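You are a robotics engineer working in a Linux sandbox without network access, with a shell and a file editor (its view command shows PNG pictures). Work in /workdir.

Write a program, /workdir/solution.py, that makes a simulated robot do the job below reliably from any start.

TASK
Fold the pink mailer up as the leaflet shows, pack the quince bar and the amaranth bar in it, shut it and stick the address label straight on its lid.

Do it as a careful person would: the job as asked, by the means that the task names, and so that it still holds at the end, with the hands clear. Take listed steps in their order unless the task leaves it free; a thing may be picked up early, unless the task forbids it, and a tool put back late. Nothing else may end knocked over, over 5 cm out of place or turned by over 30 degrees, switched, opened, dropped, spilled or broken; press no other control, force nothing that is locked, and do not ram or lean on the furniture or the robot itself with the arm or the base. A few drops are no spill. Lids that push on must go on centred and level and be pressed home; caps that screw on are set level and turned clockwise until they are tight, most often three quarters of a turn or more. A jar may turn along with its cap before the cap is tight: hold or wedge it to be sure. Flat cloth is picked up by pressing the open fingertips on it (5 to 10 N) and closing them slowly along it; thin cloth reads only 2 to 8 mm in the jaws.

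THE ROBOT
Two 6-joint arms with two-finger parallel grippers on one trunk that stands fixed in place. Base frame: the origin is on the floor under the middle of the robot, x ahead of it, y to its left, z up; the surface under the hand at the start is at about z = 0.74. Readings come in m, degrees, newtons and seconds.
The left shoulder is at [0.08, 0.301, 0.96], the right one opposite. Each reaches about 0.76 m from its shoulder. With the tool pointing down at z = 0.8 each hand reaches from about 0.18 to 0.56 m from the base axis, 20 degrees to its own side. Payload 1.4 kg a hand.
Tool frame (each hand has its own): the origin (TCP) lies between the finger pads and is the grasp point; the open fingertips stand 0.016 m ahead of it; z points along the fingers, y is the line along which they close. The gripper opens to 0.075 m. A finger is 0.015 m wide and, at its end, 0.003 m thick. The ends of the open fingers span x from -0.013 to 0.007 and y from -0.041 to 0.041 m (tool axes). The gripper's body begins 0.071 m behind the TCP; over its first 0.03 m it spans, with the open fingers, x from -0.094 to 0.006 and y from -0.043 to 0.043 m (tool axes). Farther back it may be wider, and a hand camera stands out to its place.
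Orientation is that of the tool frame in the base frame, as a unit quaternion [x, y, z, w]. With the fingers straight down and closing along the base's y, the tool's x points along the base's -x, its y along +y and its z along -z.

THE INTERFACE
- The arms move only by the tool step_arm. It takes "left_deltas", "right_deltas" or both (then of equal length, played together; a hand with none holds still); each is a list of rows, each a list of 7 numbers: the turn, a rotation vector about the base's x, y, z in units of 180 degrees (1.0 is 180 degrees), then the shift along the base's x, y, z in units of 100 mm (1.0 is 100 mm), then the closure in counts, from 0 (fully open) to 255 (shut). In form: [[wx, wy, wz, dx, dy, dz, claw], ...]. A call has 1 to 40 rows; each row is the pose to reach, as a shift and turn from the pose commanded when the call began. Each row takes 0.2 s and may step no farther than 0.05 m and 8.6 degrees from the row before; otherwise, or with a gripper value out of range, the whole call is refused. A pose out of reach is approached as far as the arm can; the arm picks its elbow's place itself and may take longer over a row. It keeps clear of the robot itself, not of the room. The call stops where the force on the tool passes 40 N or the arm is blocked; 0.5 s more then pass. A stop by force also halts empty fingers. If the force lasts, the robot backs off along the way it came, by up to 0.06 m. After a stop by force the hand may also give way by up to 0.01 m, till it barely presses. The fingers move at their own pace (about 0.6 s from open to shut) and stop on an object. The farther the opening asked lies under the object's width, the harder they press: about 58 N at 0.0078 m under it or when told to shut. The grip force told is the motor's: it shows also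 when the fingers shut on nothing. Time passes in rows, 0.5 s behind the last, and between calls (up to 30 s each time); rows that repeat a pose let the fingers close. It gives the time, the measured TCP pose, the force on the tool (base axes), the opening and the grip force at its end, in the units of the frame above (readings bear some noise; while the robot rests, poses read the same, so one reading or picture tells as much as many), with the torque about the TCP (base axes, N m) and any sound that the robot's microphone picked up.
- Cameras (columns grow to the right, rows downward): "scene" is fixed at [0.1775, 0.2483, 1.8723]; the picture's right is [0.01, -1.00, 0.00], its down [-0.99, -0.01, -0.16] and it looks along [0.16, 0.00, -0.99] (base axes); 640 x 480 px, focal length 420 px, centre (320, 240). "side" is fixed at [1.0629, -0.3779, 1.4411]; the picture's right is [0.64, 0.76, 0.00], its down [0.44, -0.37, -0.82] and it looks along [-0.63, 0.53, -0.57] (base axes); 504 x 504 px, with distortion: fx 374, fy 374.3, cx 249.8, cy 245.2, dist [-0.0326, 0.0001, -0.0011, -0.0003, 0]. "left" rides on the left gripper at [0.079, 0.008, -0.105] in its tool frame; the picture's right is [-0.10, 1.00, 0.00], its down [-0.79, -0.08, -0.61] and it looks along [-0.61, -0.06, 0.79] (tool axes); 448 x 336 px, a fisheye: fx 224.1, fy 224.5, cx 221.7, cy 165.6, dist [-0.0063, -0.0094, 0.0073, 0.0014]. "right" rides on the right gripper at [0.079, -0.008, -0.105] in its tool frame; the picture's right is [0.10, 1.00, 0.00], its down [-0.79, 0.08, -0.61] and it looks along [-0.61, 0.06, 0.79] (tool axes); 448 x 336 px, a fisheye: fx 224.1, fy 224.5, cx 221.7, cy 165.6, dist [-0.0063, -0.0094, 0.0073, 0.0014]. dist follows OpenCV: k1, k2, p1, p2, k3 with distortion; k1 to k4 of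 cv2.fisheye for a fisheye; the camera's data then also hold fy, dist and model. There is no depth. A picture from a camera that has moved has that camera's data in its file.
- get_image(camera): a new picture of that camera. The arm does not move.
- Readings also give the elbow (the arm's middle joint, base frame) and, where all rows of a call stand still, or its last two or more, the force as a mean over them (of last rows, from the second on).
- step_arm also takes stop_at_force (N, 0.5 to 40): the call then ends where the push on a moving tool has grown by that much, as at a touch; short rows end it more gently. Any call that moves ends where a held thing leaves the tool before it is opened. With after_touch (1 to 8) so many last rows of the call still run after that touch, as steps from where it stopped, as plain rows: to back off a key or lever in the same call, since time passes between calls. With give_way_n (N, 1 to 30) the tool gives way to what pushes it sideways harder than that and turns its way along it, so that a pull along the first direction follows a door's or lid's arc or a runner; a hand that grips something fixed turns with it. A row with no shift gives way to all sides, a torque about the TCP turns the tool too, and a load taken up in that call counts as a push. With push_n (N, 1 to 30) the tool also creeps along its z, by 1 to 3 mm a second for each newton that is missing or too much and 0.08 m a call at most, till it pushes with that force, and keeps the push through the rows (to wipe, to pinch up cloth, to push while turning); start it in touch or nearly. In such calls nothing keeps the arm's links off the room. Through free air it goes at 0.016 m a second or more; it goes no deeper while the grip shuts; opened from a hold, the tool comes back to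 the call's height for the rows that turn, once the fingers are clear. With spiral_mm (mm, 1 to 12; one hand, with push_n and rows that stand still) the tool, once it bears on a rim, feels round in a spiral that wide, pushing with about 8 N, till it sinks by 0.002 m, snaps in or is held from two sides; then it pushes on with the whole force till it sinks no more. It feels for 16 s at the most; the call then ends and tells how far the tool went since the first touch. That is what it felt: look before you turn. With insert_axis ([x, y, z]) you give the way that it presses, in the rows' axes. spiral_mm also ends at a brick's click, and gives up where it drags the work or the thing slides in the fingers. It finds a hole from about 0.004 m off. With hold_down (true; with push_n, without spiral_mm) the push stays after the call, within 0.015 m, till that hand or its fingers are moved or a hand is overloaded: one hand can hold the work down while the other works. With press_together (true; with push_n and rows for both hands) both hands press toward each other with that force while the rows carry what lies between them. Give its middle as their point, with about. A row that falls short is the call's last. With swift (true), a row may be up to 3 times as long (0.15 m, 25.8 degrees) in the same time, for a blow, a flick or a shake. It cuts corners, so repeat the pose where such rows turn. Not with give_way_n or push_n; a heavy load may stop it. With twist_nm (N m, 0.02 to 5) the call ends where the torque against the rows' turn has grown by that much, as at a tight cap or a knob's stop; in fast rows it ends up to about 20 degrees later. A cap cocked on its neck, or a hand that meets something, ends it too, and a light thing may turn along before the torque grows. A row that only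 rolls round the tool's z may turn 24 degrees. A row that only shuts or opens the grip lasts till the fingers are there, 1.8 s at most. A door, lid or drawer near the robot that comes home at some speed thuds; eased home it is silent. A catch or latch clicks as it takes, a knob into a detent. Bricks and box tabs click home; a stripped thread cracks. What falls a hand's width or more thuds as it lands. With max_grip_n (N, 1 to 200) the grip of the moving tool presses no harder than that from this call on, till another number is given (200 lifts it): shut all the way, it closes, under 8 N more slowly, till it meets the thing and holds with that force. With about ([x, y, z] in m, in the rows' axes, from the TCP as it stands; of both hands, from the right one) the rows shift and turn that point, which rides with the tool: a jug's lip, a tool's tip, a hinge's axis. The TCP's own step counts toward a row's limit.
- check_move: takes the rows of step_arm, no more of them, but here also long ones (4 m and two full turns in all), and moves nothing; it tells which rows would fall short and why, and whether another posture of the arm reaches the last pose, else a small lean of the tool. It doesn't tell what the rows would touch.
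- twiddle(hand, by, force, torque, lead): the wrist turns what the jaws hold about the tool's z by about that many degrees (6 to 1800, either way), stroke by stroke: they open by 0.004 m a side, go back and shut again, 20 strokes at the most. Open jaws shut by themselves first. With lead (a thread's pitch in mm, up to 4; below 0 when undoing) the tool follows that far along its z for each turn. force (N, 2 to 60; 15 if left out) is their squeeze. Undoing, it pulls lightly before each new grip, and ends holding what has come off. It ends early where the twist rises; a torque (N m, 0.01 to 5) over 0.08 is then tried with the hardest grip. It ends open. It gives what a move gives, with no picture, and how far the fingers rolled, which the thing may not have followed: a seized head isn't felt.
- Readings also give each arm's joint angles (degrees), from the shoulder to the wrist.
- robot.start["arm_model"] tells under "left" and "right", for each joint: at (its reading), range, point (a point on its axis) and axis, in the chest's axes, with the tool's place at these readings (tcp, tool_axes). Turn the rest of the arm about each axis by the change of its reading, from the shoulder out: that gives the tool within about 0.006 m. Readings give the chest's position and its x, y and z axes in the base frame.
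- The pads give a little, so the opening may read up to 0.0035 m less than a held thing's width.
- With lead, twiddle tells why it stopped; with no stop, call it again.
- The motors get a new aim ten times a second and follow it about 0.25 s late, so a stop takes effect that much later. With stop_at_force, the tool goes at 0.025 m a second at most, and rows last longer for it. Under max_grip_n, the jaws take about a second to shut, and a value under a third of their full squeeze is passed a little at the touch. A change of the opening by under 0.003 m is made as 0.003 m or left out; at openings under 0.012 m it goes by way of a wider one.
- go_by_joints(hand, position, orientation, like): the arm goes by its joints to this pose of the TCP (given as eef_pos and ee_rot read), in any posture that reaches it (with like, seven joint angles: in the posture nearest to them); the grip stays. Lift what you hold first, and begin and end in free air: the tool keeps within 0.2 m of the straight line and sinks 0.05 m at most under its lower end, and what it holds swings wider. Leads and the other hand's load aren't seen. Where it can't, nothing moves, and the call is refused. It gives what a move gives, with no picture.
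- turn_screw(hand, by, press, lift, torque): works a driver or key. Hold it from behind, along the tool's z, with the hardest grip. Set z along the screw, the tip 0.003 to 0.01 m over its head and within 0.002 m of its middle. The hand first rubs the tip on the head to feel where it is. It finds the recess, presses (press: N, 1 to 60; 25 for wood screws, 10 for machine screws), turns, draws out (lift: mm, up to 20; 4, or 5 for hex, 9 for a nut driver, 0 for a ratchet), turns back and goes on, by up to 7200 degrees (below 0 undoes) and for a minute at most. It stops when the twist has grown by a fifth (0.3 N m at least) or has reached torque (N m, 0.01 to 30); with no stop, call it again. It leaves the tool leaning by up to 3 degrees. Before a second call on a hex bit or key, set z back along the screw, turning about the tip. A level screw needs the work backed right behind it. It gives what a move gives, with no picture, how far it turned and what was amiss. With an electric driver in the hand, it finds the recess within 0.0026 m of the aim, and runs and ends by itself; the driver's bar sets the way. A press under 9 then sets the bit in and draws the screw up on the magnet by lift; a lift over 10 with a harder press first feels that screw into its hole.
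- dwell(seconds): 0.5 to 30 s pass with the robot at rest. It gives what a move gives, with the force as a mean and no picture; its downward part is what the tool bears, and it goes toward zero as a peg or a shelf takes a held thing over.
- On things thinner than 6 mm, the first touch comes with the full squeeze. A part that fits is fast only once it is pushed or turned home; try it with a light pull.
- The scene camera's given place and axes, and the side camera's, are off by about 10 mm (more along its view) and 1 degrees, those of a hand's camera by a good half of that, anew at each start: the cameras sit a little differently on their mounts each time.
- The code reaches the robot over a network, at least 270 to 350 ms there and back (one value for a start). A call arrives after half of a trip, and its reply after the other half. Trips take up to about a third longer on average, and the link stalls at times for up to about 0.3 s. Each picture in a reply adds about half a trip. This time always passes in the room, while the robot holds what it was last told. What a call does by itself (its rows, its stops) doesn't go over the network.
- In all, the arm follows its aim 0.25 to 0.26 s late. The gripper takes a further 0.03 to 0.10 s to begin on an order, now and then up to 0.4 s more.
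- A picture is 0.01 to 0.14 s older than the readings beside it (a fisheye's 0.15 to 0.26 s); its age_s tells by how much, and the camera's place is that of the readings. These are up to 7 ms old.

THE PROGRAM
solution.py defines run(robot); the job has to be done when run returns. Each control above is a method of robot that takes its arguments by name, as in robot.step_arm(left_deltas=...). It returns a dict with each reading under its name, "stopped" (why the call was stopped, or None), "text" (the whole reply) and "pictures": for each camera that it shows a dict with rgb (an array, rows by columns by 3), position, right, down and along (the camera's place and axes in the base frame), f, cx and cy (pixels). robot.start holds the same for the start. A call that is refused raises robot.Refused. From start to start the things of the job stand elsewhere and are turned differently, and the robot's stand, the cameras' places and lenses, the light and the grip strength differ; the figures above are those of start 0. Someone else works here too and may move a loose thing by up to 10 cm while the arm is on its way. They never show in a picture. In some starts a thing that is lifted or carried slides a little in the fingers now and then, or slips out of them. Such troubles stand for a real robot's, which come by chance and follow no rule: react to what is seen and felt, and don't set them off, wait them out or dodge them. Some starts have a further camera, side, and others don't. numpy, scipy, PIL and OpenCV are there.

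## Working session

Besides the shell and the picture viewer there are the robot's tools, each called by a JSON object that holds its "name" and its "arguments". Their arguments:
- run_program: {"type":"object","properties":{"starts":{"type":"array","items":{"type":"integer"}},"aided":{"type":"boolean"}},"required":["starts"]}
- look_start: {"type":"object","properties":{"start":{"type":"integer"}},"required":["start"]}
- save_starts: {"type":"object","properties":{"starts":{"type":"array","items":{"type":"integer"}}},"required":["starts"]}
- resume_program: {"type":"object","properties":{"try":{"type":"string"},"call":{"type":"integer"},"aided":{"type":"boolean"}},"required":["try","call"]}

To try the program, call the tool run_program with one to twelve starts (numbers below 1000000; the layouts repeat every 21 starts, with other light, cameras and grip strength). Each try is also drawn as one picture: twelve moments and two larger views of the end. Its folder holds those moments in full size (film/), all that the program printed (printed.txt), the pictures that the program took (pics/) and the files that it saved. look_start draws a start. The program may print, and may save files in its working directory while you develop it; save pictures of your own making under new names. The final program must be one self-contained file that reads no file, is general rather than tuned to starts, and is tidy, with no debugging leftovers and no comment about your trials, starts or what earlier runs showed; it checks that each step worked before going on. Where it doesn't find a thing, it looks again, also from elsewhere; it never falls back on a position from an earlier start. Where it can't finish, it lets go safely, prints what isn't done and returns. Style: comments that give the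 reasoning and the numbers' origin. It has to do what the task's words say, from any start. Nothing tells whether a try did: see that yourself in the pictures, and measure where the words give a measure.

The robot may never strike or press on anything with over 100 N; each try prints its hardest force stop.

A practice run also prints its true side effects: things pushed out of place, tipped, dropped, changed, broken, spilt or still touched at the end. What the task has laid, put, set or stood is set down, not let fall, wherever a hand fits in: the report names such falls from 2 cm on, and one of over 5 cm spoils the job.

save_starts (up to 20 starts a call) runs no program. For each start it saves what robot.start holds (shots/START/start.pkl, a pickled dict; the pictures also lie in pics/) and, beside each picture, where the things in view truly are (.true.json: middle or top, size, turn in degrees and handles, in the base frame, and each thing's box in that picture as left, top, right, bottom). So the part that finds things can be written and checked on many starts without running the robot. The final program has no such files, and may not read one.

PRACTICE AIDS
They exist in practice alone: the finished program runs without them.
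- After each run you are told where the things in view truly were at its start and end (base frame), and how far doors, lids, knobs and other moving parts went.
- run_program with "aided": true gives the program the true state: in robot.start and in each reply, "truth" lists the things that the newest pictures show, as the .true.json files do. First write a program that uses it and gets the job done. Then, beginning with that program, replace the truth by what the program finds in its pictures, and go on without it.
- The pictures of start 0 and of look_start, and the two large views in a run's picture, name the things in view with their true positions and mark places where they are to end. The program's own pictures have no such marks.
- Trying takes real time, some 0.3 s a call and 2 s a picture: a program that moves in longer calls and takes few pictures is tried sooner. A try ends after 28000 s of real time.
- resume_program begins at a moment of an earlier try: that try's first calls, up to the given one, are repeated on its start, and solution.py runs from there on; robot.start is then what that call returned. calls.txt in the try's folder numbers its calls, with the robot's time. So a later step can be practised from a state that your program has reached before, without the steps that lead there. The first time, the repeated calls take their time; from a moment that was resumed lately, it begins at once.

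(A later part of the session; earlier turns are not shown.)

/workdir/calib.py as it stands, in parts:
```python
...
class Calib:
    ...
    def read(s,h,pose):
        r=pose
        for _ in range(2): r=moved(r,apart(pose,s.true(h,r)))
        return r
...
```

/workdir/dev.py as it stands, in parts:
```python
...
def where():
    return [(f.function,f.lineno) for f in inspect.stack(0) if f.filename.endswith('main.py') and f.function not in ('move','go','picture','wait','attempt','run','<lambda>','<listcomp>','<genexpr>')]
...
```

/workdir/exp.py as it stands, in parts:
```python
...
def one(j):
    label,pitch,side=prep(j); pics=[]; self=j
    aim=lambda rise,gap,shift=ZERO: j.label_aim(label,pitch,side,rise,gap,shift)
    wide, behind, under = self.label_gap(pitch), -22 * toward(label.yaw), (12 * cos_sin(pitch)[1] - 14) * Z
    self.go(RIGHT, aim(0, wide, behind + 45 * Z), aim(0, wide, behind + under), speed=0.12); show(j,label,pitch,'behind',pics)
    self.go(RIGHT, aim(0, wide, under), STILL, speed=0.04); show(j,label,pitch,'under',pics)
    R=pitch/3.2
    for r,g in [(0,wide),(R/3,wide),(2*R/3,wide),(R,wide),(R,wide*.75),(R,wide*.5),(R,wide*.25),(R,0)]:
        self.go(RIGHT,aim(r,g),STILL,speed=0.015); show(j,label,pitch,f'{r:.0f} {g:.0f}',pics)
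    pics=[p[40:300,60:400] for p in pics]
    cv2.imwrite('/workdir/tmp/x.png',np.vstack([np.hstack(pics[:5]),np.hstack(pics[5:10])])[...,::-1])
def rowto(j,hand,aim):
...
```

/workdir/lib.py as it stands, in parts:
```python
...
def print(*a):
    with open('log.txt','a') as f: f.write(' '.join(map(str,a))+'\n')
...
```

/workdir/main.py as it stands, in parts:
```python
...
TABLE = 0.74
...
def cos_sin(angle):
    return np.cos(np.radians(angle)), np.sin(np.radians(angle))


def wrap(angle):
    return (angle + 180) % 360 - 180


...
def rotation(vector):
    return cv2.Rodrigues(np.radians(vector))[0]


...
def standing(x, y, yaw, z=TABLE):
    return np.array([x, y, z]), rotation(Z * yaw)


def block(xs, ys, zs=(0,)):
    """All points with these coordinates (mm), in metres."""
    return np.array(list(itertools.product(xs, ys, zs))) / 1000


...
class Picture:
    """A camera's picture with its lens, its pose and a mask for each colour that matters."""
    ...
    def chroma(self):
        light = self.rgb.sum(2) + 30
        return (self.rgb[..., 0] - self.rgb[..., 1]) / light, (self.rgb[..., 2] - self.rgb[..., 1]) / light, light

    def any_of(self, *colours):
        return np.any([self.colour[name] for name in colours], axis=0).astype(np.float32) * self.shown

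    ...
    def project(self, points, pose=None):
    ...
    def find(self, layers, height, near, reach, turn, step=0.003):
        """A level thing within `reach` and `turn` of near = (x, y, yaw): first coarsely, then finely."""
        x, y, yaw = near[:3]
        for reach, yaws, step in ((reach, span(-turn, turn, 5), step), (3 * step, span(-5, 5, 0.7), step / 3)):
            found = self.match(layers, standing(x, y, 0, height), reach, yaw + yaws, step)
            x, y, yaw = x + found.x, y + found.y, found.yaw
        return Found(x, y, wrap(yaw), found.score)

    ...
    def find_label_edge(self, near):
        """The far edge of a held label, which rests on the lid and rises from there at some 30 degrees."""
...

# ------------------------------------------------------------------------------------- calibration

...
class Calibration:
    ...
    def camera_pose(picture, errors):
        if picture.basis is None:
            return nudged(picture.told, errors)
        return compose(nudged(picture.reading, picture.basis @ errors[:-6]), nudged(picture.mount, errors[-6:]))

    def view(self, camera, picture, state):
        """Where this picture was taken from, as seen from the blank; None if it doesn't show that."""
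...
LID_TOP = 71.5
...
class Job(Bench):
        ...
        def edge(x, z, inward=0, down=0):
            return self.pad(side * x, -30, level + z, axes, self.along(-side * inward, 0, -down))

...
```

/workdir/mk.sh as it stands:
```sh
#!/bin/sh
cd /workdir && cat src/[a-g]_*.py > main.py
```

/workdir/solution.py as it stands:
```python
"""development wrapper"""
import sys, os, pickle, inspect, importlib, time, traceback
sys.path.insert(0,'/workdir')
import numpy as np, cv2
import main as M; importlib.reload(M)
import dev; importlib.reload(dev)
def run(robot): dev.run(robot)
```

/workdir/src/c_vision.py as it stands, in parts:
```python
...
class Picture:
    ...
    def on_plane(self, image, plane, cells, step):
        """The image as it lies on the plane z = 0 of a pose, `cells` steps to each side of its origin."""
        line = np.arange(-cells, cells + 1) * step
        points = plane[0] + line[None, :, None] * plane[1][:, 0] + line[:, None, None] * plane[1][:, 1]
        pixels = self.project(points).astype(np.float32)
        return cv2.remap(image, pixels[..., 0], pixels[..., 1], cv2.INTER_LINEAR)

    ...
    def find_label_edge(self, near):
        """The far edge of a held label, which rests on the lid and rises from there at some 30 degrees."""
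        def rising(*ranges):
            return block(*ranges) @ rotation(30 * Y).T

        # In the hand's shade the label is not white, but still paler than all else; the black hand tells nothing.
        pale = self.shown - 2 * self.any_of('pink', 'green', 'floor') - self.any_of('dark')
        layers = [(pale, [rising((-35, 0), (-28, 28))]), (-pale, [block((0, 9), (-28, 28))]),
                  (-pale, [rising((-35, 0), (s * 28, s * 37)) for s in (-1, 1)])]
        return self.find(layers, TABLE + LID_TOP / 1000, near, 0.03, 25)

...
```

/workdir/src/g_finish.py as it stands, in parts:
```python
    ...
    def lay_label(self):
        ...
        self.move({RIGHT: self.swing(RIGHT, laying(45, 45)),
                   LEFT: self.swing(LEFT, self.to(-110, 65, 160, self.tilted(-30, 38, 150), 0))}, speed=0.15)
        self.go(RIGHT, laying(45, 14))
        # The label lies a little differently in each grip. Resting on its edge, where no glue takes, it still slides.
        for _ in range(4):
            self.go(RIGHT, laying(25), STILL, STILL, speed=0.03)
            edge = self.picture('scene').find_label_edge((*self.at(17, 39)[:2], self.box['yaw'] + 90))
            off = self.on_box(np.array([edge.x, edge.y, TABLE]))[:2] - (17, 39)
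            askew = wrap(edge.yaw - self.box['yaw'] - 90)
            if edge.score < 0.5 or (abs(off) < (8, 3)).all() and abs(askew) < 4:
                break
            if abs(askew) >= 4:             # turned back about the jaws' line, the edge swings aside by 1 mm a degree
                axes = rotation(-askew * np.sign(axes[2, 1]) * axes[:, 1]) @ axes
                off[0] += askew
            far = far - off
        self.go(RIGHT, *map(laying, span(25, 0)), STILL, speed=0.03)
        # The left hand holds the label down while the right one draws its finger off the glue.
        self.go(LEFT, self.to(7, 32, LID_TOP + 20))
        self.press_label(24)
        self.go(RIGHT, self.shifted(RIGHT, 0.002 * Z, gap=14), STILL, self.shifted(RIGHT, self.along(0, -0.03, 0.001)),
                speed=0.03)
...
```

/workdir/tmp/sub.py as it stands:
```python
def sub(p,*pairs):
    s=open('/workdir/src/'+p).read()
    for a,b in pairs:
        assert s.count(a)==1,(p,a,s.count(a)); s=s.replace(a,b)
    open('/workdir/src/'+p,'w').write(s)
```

{"name": "resume_program", "arguments": {"try": "121_start40", "call": 446, "aided": true}}

```text
start 40: the program ran to its end; ended at 1394 s after 33 calls; force stops 0; side effects: none; picture: runs/126_start40/film.png
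truly, at the start (base frame, m): pink mailer middle [0.45, 0.004, 0.741], turned -63.0 degrees; quince bar middle [0.58, 0.257, 0.75], turned 10.0 degrees; pink mailer inside top [0.454, 0.006, 0.743], turned -63.0 degrees; amaranth bar middle [0.54, 0.38, 0.749], turned 137.0 degrees; address label middle [0.419, -0.313, 0.815], turned -117.0 degrees; pink mailer front wall middle [0.374, -0.035, 0.741], turned to 0.0 degrees (shut 90.0, open 0.0); pink mailer right front ear middle [0.425, -0.13, 0.741], turned to -0.0 degrees (shut 90.0, open 0.0); pink mailer left front ear middle [0.326, 0.061, 0.741], turned to -0.0 degrees (shut 90.0, open 0.0); pink mailer right outer wall middle [0.506, -0.104, 0.741], turned to -0.0 degrees (shut 90.0, open 0.0); pink mailer right wall top middle [0.523, -0.138, 0.741], turned to -0.0 degrees (shut 90.0, open 0.0); pink mailer right inner wall middle [0.54, -0.17, 0.741], turned to -0.0 degrees (shut 90.0, open 0.0); pink mailer left outer wall middle [0.394, 0.113, 0.741], turned to -0.0 degrees (shut 90.0, open 0.0); label feeder middle [0.457, -0.333, 0.777], turned -117.0 degrees; pink mailer back wall middle [0.526, 0.044, 0.741], turned to -0.0 degrees (shut 90.0, open 0.0); pink mailer left wall top middle [0.377, 0.146, 0.741], turned to -0.0 degrees (shut 90.0, open 0.0); pink mailer right back ear middle [0.574, -0.053, 0.741], turned to 0.0 degrees (shut 90.0, open 0.0)
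truly, at the end (base frame, m): address label middle [0.402, 0.047, 0.81], turned -78.0 degrees; label feeder middle [0.457, -0.332, 0.777], turned -117.0 degrees
truly, parts that move: pink mailer front wall turns from 90 (shut) to 0 (open) degrees: 0 at the start, 0 to 89.3 on the way, 89.3 at the end; pink mailer right front ear turns from 90 (shut) to 0 (open) degrees: -0 at the start, -0 to -0 on the way, -0 at the end; pink mailer left front ear turns from 90 (shut) to 0 (open) degrees: -0 at the start, -0 to -0 on the way, -0 at the end; pink mailer right outer wall turns from 90 (shut) to 0 (open) degrees: -0 at the start, -0 to 89.6 on the way, 89.6 at the end; pink mailer right wall top turns from 90 (shut) to 0 (open) degrees: -0 at the start, -0 to 93.9 on the way, 93.9 at the end; pink mailer right inner wall turns from 90 (shut) to 0 (open) degrees: -0 at the start, -0 to 85.5 on the way, 85.5 at the end; pink mailer left outer wall turns from 90 (shut) to 0 (open) degrees: -0 at the start, -0 to 89.6 on the way, 89.6 at the end; pink mailer back wall turns from 90 (shut) to 0 (open) degrees: -0 at the start, -0 to 91.1 on the way, 91.1 at the end
```

```bash
cd /workdir; grep "held\|##\|Trace\|Error\|TROUB" runs/126_start40/dev.log | sed 's/np.float64//g'; echo '{"try":"121_start31","call":411,"step":"stick"}' > cfg.json
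```

```text
   held [6.0, 34.0] 7.8 0.87 true mid [15, 3, 94, 8, 'tilt32']
   held [15.0, 41.0] 3.2 0.87 true mid [20, 9, 93, 2, 'tilt30']
   ## end [21, 0, 70, 3, 'tilt3']
```

```bash
cd /workdir/tmp && python3 - <<'E'
from sub import sub
sub('g_finish.py',("""            askew = wrap(edge.yaw - self.box['yaw'] - 90)
            if edge.score < 0.5 or (abs(off) < (8, 3)).all() and abs(askew) < 4:
                break
            if abs(askew) >= 4:             # turned back about the jaws' line, the edge swings aside by 1 mm a degree
""","""            askew = wrap(edge.yaw - self.box['yaw'] - 90) / cos_sin(40)[0]      # as measured in the label's own plane
            if edge.score < 0.5 or (abs(off) < (8, 3)).all() and abs(askew) < 4:
                break
            if abs(askew) >= 4:             # turned back about the jaws' line, the edge swings aside by 1 mm a degree
"""))
E
cd ..; ./mk.sh; cat cfg.json
```

```text
{"try":"121_start31","call":411,"step":"stick"}
```

{"name": "resume_program", "arguments": {"try": "121_start31", "call": 411, "aided": true}}

```text
start 31: the program ran to its end; ended at 1305 s after 42 calls; force stops 0; side effects: none; picture: runs/127_start31/film.png
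truly, at the start (base frame, m): pink mailer middle [0.495, -0.106, 0.741], turned 1.0 degrees; quince bar middle [0.443, 0.288, 0.75], turned -122.0 degrees; pink mailer inside top [0.495, -0.102, 0.743], turned 1.0 degrees; amaranth bar middle [0.415, 0.423, 0.749], turned 52.0 degrees; address label middle [0.314, -0.318, 0.815], turned -105.0 degrees; pink mailer left inner wall middle [0.298, -0.109, 0.741], turned to -0.0 degrees (shut 90.0, open 0.0); pink mailer left wall top middle [0.335, -0.108, 0.741], turned to -0.0 degrees (shut 90.0, open 0.0); pink mailer left outer wall middle [0.372, -0.108, 0.741], turned to -0.0 degrees (shut 90.0, open 0.0); pink mailer left front ear middle [0.388, -0.191, 0.741], turned to -0.0 degrees (shut 90.0, open 0.0); pink mailer left back ear middle [0.386, -0.023, 0.741], turned to 0.0 degrees (shut 90.0, open 0.0); pink mailer left lid wing middle [0.39, 0.062, 0.741], turned to 0.0 degrees (shut 90.0, open 0.0); pink mailer tuck flap middle [0.491, 0.144, 0.741], turned to -0.0 degrees (shut 90.0, open 0.0); label feeder middle [0.356, -0.329, 0.777], turned -105.0 degrees; pink mailer lid middle [0.492, 0.064, 0.741], turned to -0.0 degrees (shut 90.0, open 0.0); pink mailer front wall middle [0.496, -0.191, 0.741], turned to 0.0 degrees (shut 90.0, open 0.0); pink mailer back wall middle [0.493, -0.02, 0.741], turned to -0.0 degrees (shut 90.0, open 0.0)
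truly, at the end (base frame, m): pink mailer middle [0.398, 0.068, 0.741], turned -82.0 degrees; quince bar middle [0.401, 0.066, 0.753], turned 100.0 degrees; pink mailer inside top [0.401, 0.069, 0.743], turned -82.0 degrees; amaranth bar middle [0.401, 0.064, 0.772], turned -81.0 degrees; address label middle [0.397, 0.051, 0.809], turned -82.0 degrees; label feeder middle [0.356, -0.329, 0.777], turned -105.0 degrees
truly, parts that move: pink mailer left inner wall turns from 90 (shut) to 0 (open) degrees: -0 at the start, -0.3 to 112.3 on the way, 87.3 at the end; pink mailer left wall top turns from 90 (shut) to 0 (open) degrees: -0 at the start, -18.3 to 98.6 on the way, 92.1 at the end; pink mailer left outer wall turns from 90 (shut) to 0 (open) degrees: -0 at the start, -0 to 90.5 on the way, 89.6 at the end; pink mailer left front ear turns from 90 (shut) to 0 (open) degrees: -0 at the start, -30.5 to 165.5 on the way, 89.5 at the end; pink mailer left back ear turns from 90 (shut) to 0 (open) degrees: 0 at the start, -29.4 to 152.1 on the way, 89.5 at the end; pink mailer left lid wing turns from 90 (shut) to 0 (open) degrees: 0 at the start, 0 to 154.5 on the way, 91.4 at the end; pink mailer tuck flap turns from 90 (shut) to 0 (open) degrees: -0 at the start, -2.6 to 129.5 on the way, 88.1 at the end; pink mailer lid turns from 90 (shut) to 0 (open) degrees: -0 at the start, -8 to 91.5 on the way, 91.5 at the end
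The mailer is folded, packed, shut and labelled.
```

```bash
cd /workdir; cat runs/127_start31/dev.log | sed 's/np.float64//g' | grep -v press_label | cut -c1-170 | head -70
```

```text
== stick the label on (call 411)
412 1208s from_above:924<stick_label scene box=(398,68,-81) quince=(401,66,753,100) amaranth=(401,64,772,-81) label=(314,-318,815,-105)
   look {'x': 397, 'y': 69, 'yaw': -82} true (398, 68, -81) {}
413 1208s overview:896<search scene 
   found the label [318.0, -313.0, -16.0, 100.0]
414 1216s peel_label:1849<stick_label R[322,-146,125]w52f3 RFE=89 RT=94 RO=90 RI=86 RW=91 RBE=90 front=89 tuck=88 lid=91 back=91
415 1216s peel_label:1850<stick_label right 
416 1218s peel_label:1862<stick_label R[363,-155,79]w75f2 
417 1220s peel_label:1863<stick_label R[373,-136,78]w75f2 
418 1227s peel_label:1868<stick_label R[364,-151,84]w0f2 label=(318,-319,830,-104,'tilt12')
419 1228s peel_label:1869<stick_label R[364,-151,84]w0f1 
420 1233s peel_label:1871<stick_label R[357,-170,213]w0f2 label=(284,-309,938,-104,'tilt67')
421 1233s peel_label:1872<stick_label right 
422 1240s lay_label:1889<stick_label L[-112,65,162]w0f8 R[16,-6,162]w0f2 label=(401,54,888,-82,'tilt50') LT=92 LBE=90 LW=91
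423 1241s lay_label:1891<stick_label R[16,-4,133]w0f2 label=(402,54,858,-82,'tilt50')
424 1244s lay_label:1894<stick_label R[16,-16,102]w0f1 label=(397,51,834,-82,'tilt34')
425 1244s lay_label:1895<stick_label scene 
   held [15.0, 35.0] 3.2 0.84 true mid [17, -4, 94, -1, 'tilt34']
426 1246s lay_label:1894<stick_label R[14,-12,102]w0f3 label=(401,52,834,-85,'tilt34')
427 1246s lay_label:1895<stick_label scene 
   held [16.0, 39.0] 3.2 0.83 true mid [16, 0, 94, -4, 'tilt34']
428 1248s lay_label:1894<stick_label R[10,-12,101]w0f7 label=(401,55,835,-88,'tilt33')
429 1248s lay_label:1895<stick_label scene 
   held [19.0, 40.0] -9.7 0.86 true mid [13, 1, 95, -7, 'tilt33']
430 1250s lay_label:1894<stick_label R[22,-12,101]w0f3 label=(400,48,834,-80,'tilt33')
431 1250s lay_label:1895<stick_label scene 
   held [18.0, 37.0] 3.2 0.84 true mid [20, -1, 94, 1, 'tilt33']
432 1252s lay_label:1904<stick_label R[16,-15,78]w0f3 label=(402,51,822,-82,'tilt4')
433 1255s lay_label:1906<stick_label L[6,32,91]w0f1 
436 1261s lay_label:1908<stick_label R[17,-45,80]w14f3 label=(397,51,811,-82,'tilt3')
437 1264s lay_label:1910<stick_label R[151,-57,149]w14f4 
446 1282s lay_label:1913<stick_label L[-109,0,173]w0f5 LO=90 LI=87 LFE=90
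447 1289s park:809<lay_label L[-501,-125,210]w0f3 R[584,-281,211]w14f1 
448 1289s from_above:924<stick_label scene 
   look {'x': 397, 'y': 69, 'yaw': -83} true (398, 68, -82) {}
== check that the lid has stayed shut (call 448)
449 1289s from_above:924<look scene 
   look {'x': 397, 'y': 69, 'yaw': -83, 'lid': 0, 'tuck': 0} true (398, 68, -82) {'lid': 92, 'tuck': 88}
450 1297s shut_lid:1767 R[191,10,130]w0f4 
451 1297s shut_lid:1768 right 
452 1297s from_above:924<shut_lid scene 
   look {'x': 399, 'y': 69, 'yaw': -82, 'lid': 87, 'tuck': 90} true (398, 68, -82) {'lid': 92, 'tuck': 88}
453 1304s park:809<shut_lid R[581,-283,209]w0f4 
```

```bash
cd /workdir; cat > tmp/edge.py <<'E'
import sys; sys.path.insert(0,'/workdir')
import pickle, json, glob, numpy as np, cv2
from main import *
def load(f,st):
    j=json.load(open(f[:-4]+'.json')); j['rgb']=cv2.imread(f)[...,::-1]
    p=Picture(j); p.pose=st['calibration'].camera_pose(p,st['calibration'].errors['scene']); return p
def soft(self, near, slope=32, L=35):
    def rising(*ranges): return block(*ranges) @ rotation(slope * Y).T
    red,blue,light=self.chroma()
    pale=np.clip((0.08-red)/0.05,-1,1)*(1-self.any_of('dark'))-2*self.any_of('green')
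    pale=np.float32(pale)
    layers = [(pale, [rising((-L, 0), (-28, 28))]), (-pale, [block((0, 9), (-28, 28))]),
              (-pale, [rising((-L, 0), (s * 28, s * 37)) for s in (-1, 1)])]
    return self.find(layers, TABLE + LID_TOP / 1000, near, 0.03, 25)
sets=[('121_start31/state_411','127_start31',[(2,-1,-4),(3,-4,0),(4,-7,1),(5,1,-1)]),('121_start40/state_446','126_start40',[(1,8,3),(2,2,9)]),('121_start40/state_446','124_start40',[(4,-1,2),(5,0,-9),(6,0,10),(7,0,1)])]
ims=[]
for s,r,items in sets:
    st=pickle.load(open(f'runs/{s}.pkl','rb')); b=st['box']; fs=sorted(glob.glob(f'runs/{r}/pics/*_scene.png'))
    fs=[f for f in fs if not f.split('/')[-1].startswith('000')]
    P=standing(b['x'],b['y'],b['yaw']); near=(*(P[0]+P[1]@[.017,.039,0])[:2],b['yaw']+90)
    for k,t,y in items:
        p=load(fs[k],st); out=[]
        for f in (p.find_label_edge(near),soft(p,near),soft(p,near,32,48)):
            q=(np.array([f.x,f.y,P[0][2]])-P[0])@P[1]*1000; out.append(f'({q[0]:.0f},{q[1]:.0f}) {wrap(f.yaw-near[2]):5.1f} {f.score:.2f}')
        print(r,k,'true',t,y+36,*out,sep=' | ')
        u,v=np.round(p.project(np.array([[*near[:2],0.81]]))[0]).astype(int); ims.append(cv2.resize(p.lens['rgb'][v-25:v+25,u-25:u+25],None,fx=6,fy=6,interpolation=0))
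cv2.imwrite('tmp/x.png',np.hstack(ims[:5])[...,::-1])
E
python3 tmp/edge.py
```

```text
127_start31 | 2 | true | -1 | 32 | (16,33)   3.2 0.84 | (1,39)  30.0 0.46 | (4,46)  20.0 0.43
127_start31 | 3 | true | -4 | 36 | (18,37)  -2.5 0.86 | (5,45)  22.8 0.46 | (16,47)   0.6 0.45
127_start31 | 4 | true | -7 | 37 | (20,38) -11.2 0.86 | (3,44)  22.8 0.47 | (15,47)   0.6 0.47
127_start31 | 5 | true | 1 | 35 | (18,36)   2.5 0.84 | (9,44)  18.9 0.46 | (10,46)  15.0 0.46
126_start40 | 1 | true | 8 | 39 | (-3,67)  24.8 -0.09 | (48,58)  -5.9 0.05 | (49,59)  -5.9 0.03
126_start40 | 2 | true | 2 | 45 | (5,35)   7.7 0.88 | (5,39)   7.7 0.74 | (4,39)   9.0 0.76
124_start40 | 4 | true | -1 | 38 | (13,34)   1.3 0.85 | (15,38)  -1.9 0.66 | (14,39)   0.1 0.68
124_start40 | 5 | true | 0 | 27 | (12,36)   1.4 0.85 | (13,41)   0.6 0.63 | (13,41)   0.6 0.65
124_start40 | 6 | true | 0 | 46 | (15,26)  -1.3 0.86 | (14,30)   1.8 0.66 | (14,32)   0.6 0.70
124_start40 | 7 | true | 0 | 37 | (13,43)  -1.9 0.85 | (15,52)  -8.5 0.54 | (14,56)  -3.2 0.62
```

View /workdir/tmp/x.png

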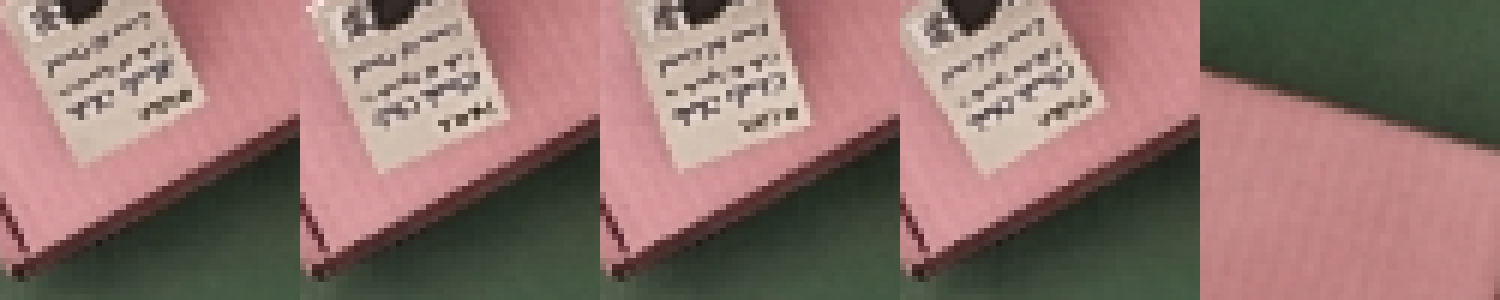

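```bash
cd /workdir; python3 - <<'E'
s=open('tmp/edge.py').read()
s=s.replace("""    pale=np.clip((0.08-red)/0.05,-1,1)*(1-self.any_of('dark'))-2*self.any_of('green')
    pale=np.float32(pale)
""","""    view=self.on_plane(red,standing(*near[:2],0,TABLE+LID_TOP/1000),20,0.002)
    lo,hi=np.percentile(view[view>-0.02],(15,85))
    if L==35: print('   red',round(lo,3),round(hi,3),end='')
    pale=np.clip(((lo+hi)/2-red)/(hi-lo)*3,-1,1)
    pale=np.float32(np.where(self.colour['green'],-1,pale)*(1-self.any_of('dark')))
""").replace("[(1,8,3),(2,2,9)]","[(2,8,3),(3,2,9)]").replace("[(4,-1,2),(5,0,-9),(6,0,10),(7,0,1)]","[(5,-1,2),(6,0,-9),(7,0,10),(8,0,1)]")
open('tmp/edge.py','w').write(s)
E
python3 tmp/edge.py
```

```text
   red 0.013 0.107127_start31 | 2 | true | -1 | 32 | (16,33)   3.2 0.84 | (16,34)   2.5 0.82 | (17,34)   0.6 0.85
   red 0.012 0.11127_start31 | 3 | true | -4 | 36 | (18,37)  -2.5 0.86 | (17,39)   2.5 0.77 | (18,39)  -0.7 0.81
   red 0.011 0.111127_start31 | 4 | true | -7 | 37 | (20,38) -11.2 0.86 | (21,38) -11.6 0.81 | (21,39) -10.9 0.81
   red 0.011 0.112127_start31 | 5 | true | 1 | 35 | (18,36)   2.5 0.84 | (18,37)   3.2 0.80 | (19,37)   1.8 0.82
   red 0.027 0.123126_start40 | 2 | true | 8 | 39 | (5,35)   7.7 0.88 | (4,37)  10.5 0.85 | (5,38)   8.4 0.86
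   red 0.026 0.126126_start40 | 3 | true | 2 | 45 | (15,42)   3.3 0.87 | (15,44)   1.8 0.73 | (15,44)   1.8 0.74
   red 0.025 0.117124_start40 | 5 | true | -1 | 38 | (12,36)   1.4 0.85 | (14,38)  -1.3 0.85 | (14,38)  -0.6 0.86
   red 0.025 0.117124_start40 | 6 | true | 0 | 27 | (15,26)  -1.3 0.86 | (14,28)   0.1 0.85 | (14,29)  -0.6 0.86
   red 0.026 0.119124_start40 | 7 | true | 0 | 46 | (13,43)  -1.9 0.85 | (12,45)   0.1 0.69 | (13,45)  -2.1 0.67
   red 0.027 0.117124_start40 | 8 | true | 0 | 37 | (14,37)   2.7 0.86 | (14,38)   1.4 0.85 | (15,39)  -0.1 0.86
```

```bash
cd /workdir/tmp && python3 - <<'E'
from sub import sub
sub('c_vision.py',("rising((-35, 0), (-28, 28))","rising((-45, 0), (-27, 27))"),("rising((-35, 0), (s * 28, s * 37))","rising((-45, 0), (s * 27, s * 36))"),("[block((0, 9), (-28, 28))]","[block((0, 9), (-27, 27))]"))
sub('g_finish.py',("""            askew = wrap(edge.yaw - self.box['yaw'] - 90) / cos_sin(40)[0]      # as measured in the label's own plane
            if edge.score < 0.5 or (abs(off) < (8, 3)).all() and abs(askew) < 4:
                break
            if abs(askew) >= 4:             # turned back about the jaws' line, the edge swings aside by 1 mm a degree
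""","""            askew = wrap(edge.yaw - self.box['yaw'] - 90)
            turned = abs(askew) > 7         # a label of 22 pixels shows its turn to some 4 degrees only
            if edge.score < 0.5 or (abs(off) < (8, 3)).all() and not turned:
                break
            if turned:                      # as the hand turns it back, the edge swings aside by 1 mm a degree
"""))
E
cd ..; ./mk.sh; python3 tmp/edge.py | cut -d'|' -f2-6; echo '{}' > cfg.json
```

```text
 2 | true | -1 | 32 | (16,34)   0.7 0.79 
 3 | true | -4 | 36 | (17,38)  -0.6 0.77 
 4 | true | -7 | 37 | (21,38) -11.8 0.76 
 5 | true | 1 | 35 | (19,37)   0.7 0.76 
 2 | true | 8 | 39 | (4,35)   9.8 0.88 
 3 | true | 2 | 45 | (15,42)   0.6 0.88 
 5 | true | -1 | 38 | (14,37)  -1.3 0.89 
 6 | true | 0 | 27 | (14,26)  -1.3 0.89 
 7 | true | 0 | 46 | (11,43)   2.5 0.87 
 8 | true | 0 | 37 | (15,36)  -1.4 0.89 
```

```bash
cd /workdir; cat cfg.json; head -3 solution.py; grep -n "def lay_label" -A36 src/g_finish.py; cmp main.py <(cat src/[a-g]_*.py) && echo built; ls runs | tail -3
```

```text
{}
"""development wrapper"""
import sys, os, pickle, inspect, importlib, time, traceback
sys.path.insert(0,'/workdir')
271:    def lay_label(self):
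272-        """Lays the label across the lid, 17 mm right of its middle as the leaflet shows, and presses it on."""
273-        axes, far = self.tilted(90, 45, 90 + 90 * self.held_label), np.array([17, 40])
274-
275-        def laying(slope, up=0):
276-            # Two thirds of the label (53 mm) sink flat about its far edge; 10 mm more stay along the fingers.
277-            c, s = cos_sin(slope)
278-            return self.to(far[0], far[1] - 53.3 * c - 7, LID_TOP + 53.3 * s + 7 + up, axes, 0)
279-
280-        self.move({RIGHT: self.swing(RIGHT, laying(45, 45)),
281-                   LEFT: self.swing(LEFT, self.to(-110, 65, 160, self.tilted(-30, 38, 150), 0))}, speed=0.15)
282-        self.go(RIGHT, laying(45, 14))
283-        # The label lies a little differently in each grip. Resting on its edge, where no glue takes, it still slides.
284-        for _ in range(4):
285-            self.go(RIGHT, laying(25), STILL, STILL, speed=0.03)
286-            edge = self.picture('scene').find_label_edge((*self.at(17, 39)[:2], self.box['yaw'] + 90))
287-            off = self.on_box(np.array([edge.x, edge.y, TABLE]))[:2] - (17, 39)
288-            askew = wrap(edge.yaw - self.box['yaw'] - 90)
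289-            turned = abs(askew) > 7         # a label of 22 pixels shows its turn to some 4 degrees only
290-            if edge.score < 0.5 or (abs(off) < (8, 3)).all() and not turned:
291-                break
292-            if turned:                      # as the hand turns it back, the edge swings aside by 1 mm a degree
293-                axes = rotation(-askew * np.sign(axes[2, 1]) * axes[:, 1]) @ axes
294-                off[0] += askew
295-            far = far - off
296-        self.go(RIGHT, *map(laying, span(25, 0)), STILL, speed=0.03)
297-        # The left hand holds the label down while the right one draws its finger off the glue.
298-        self.go(LEFT, self.to(7, 32, LID_TOP + 20))
299-        self.press_label(24)
300-        self.go(RIGHT, self.shifted(RIGHT, 0.002 * Z, gap=14), STILL, self.shifted(RIGHT, self.along(0, -0.03, 0.001)),
301-                speed=0.03)
302-        self.go(RIGHT, self.to(57, -75, 130), self.to(150, -60, 150))
303-        for y in (0, -18, -32, 34):
304-            self.press_label(y)
305-        self.go(LEFT, RELAX, self.shifted(LEFT, 0.03 * Z), self.to(-110, 0, 170), speed=0.12)
306-        self.park()
307-
built
125_start40
126_start40
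127_start31
```

```bash
cd /workdir; ls runs/123_start102/pics | grep png | tail -20 | tr '\n' ' '; python3 - <<'E'
import cv2, numpy as np, glob
fs=sorted(glob.glob('/workdir/runs/123_start102/pics/*_right.png'))[-7:-1]
ims=[cv2.imread(f) for f in fs]
for im,f in zip(ims,fs): cv2.putText(im,f[-13:-10],(5,20),0,0.7,(0,255,255),2)
cv2.imwrite('/workdir/tmp/x.png',np.vstack([np.hstack(ims[0::2]),np.hstack(ims[1::2])]))
E
```

```text
457_scene.png 477_right.png 478_scene.png 480_scene.png 481_scene.png 483_right.png 489_right.png 496_scene.png 497_scene.png 499_right.png 505_right.png 512_scene.png 513_scene.png 515_right.png 521_right.png 524_scene.png 541_scene.png 542_scene.png 544_right.png 545_scene.png 
```

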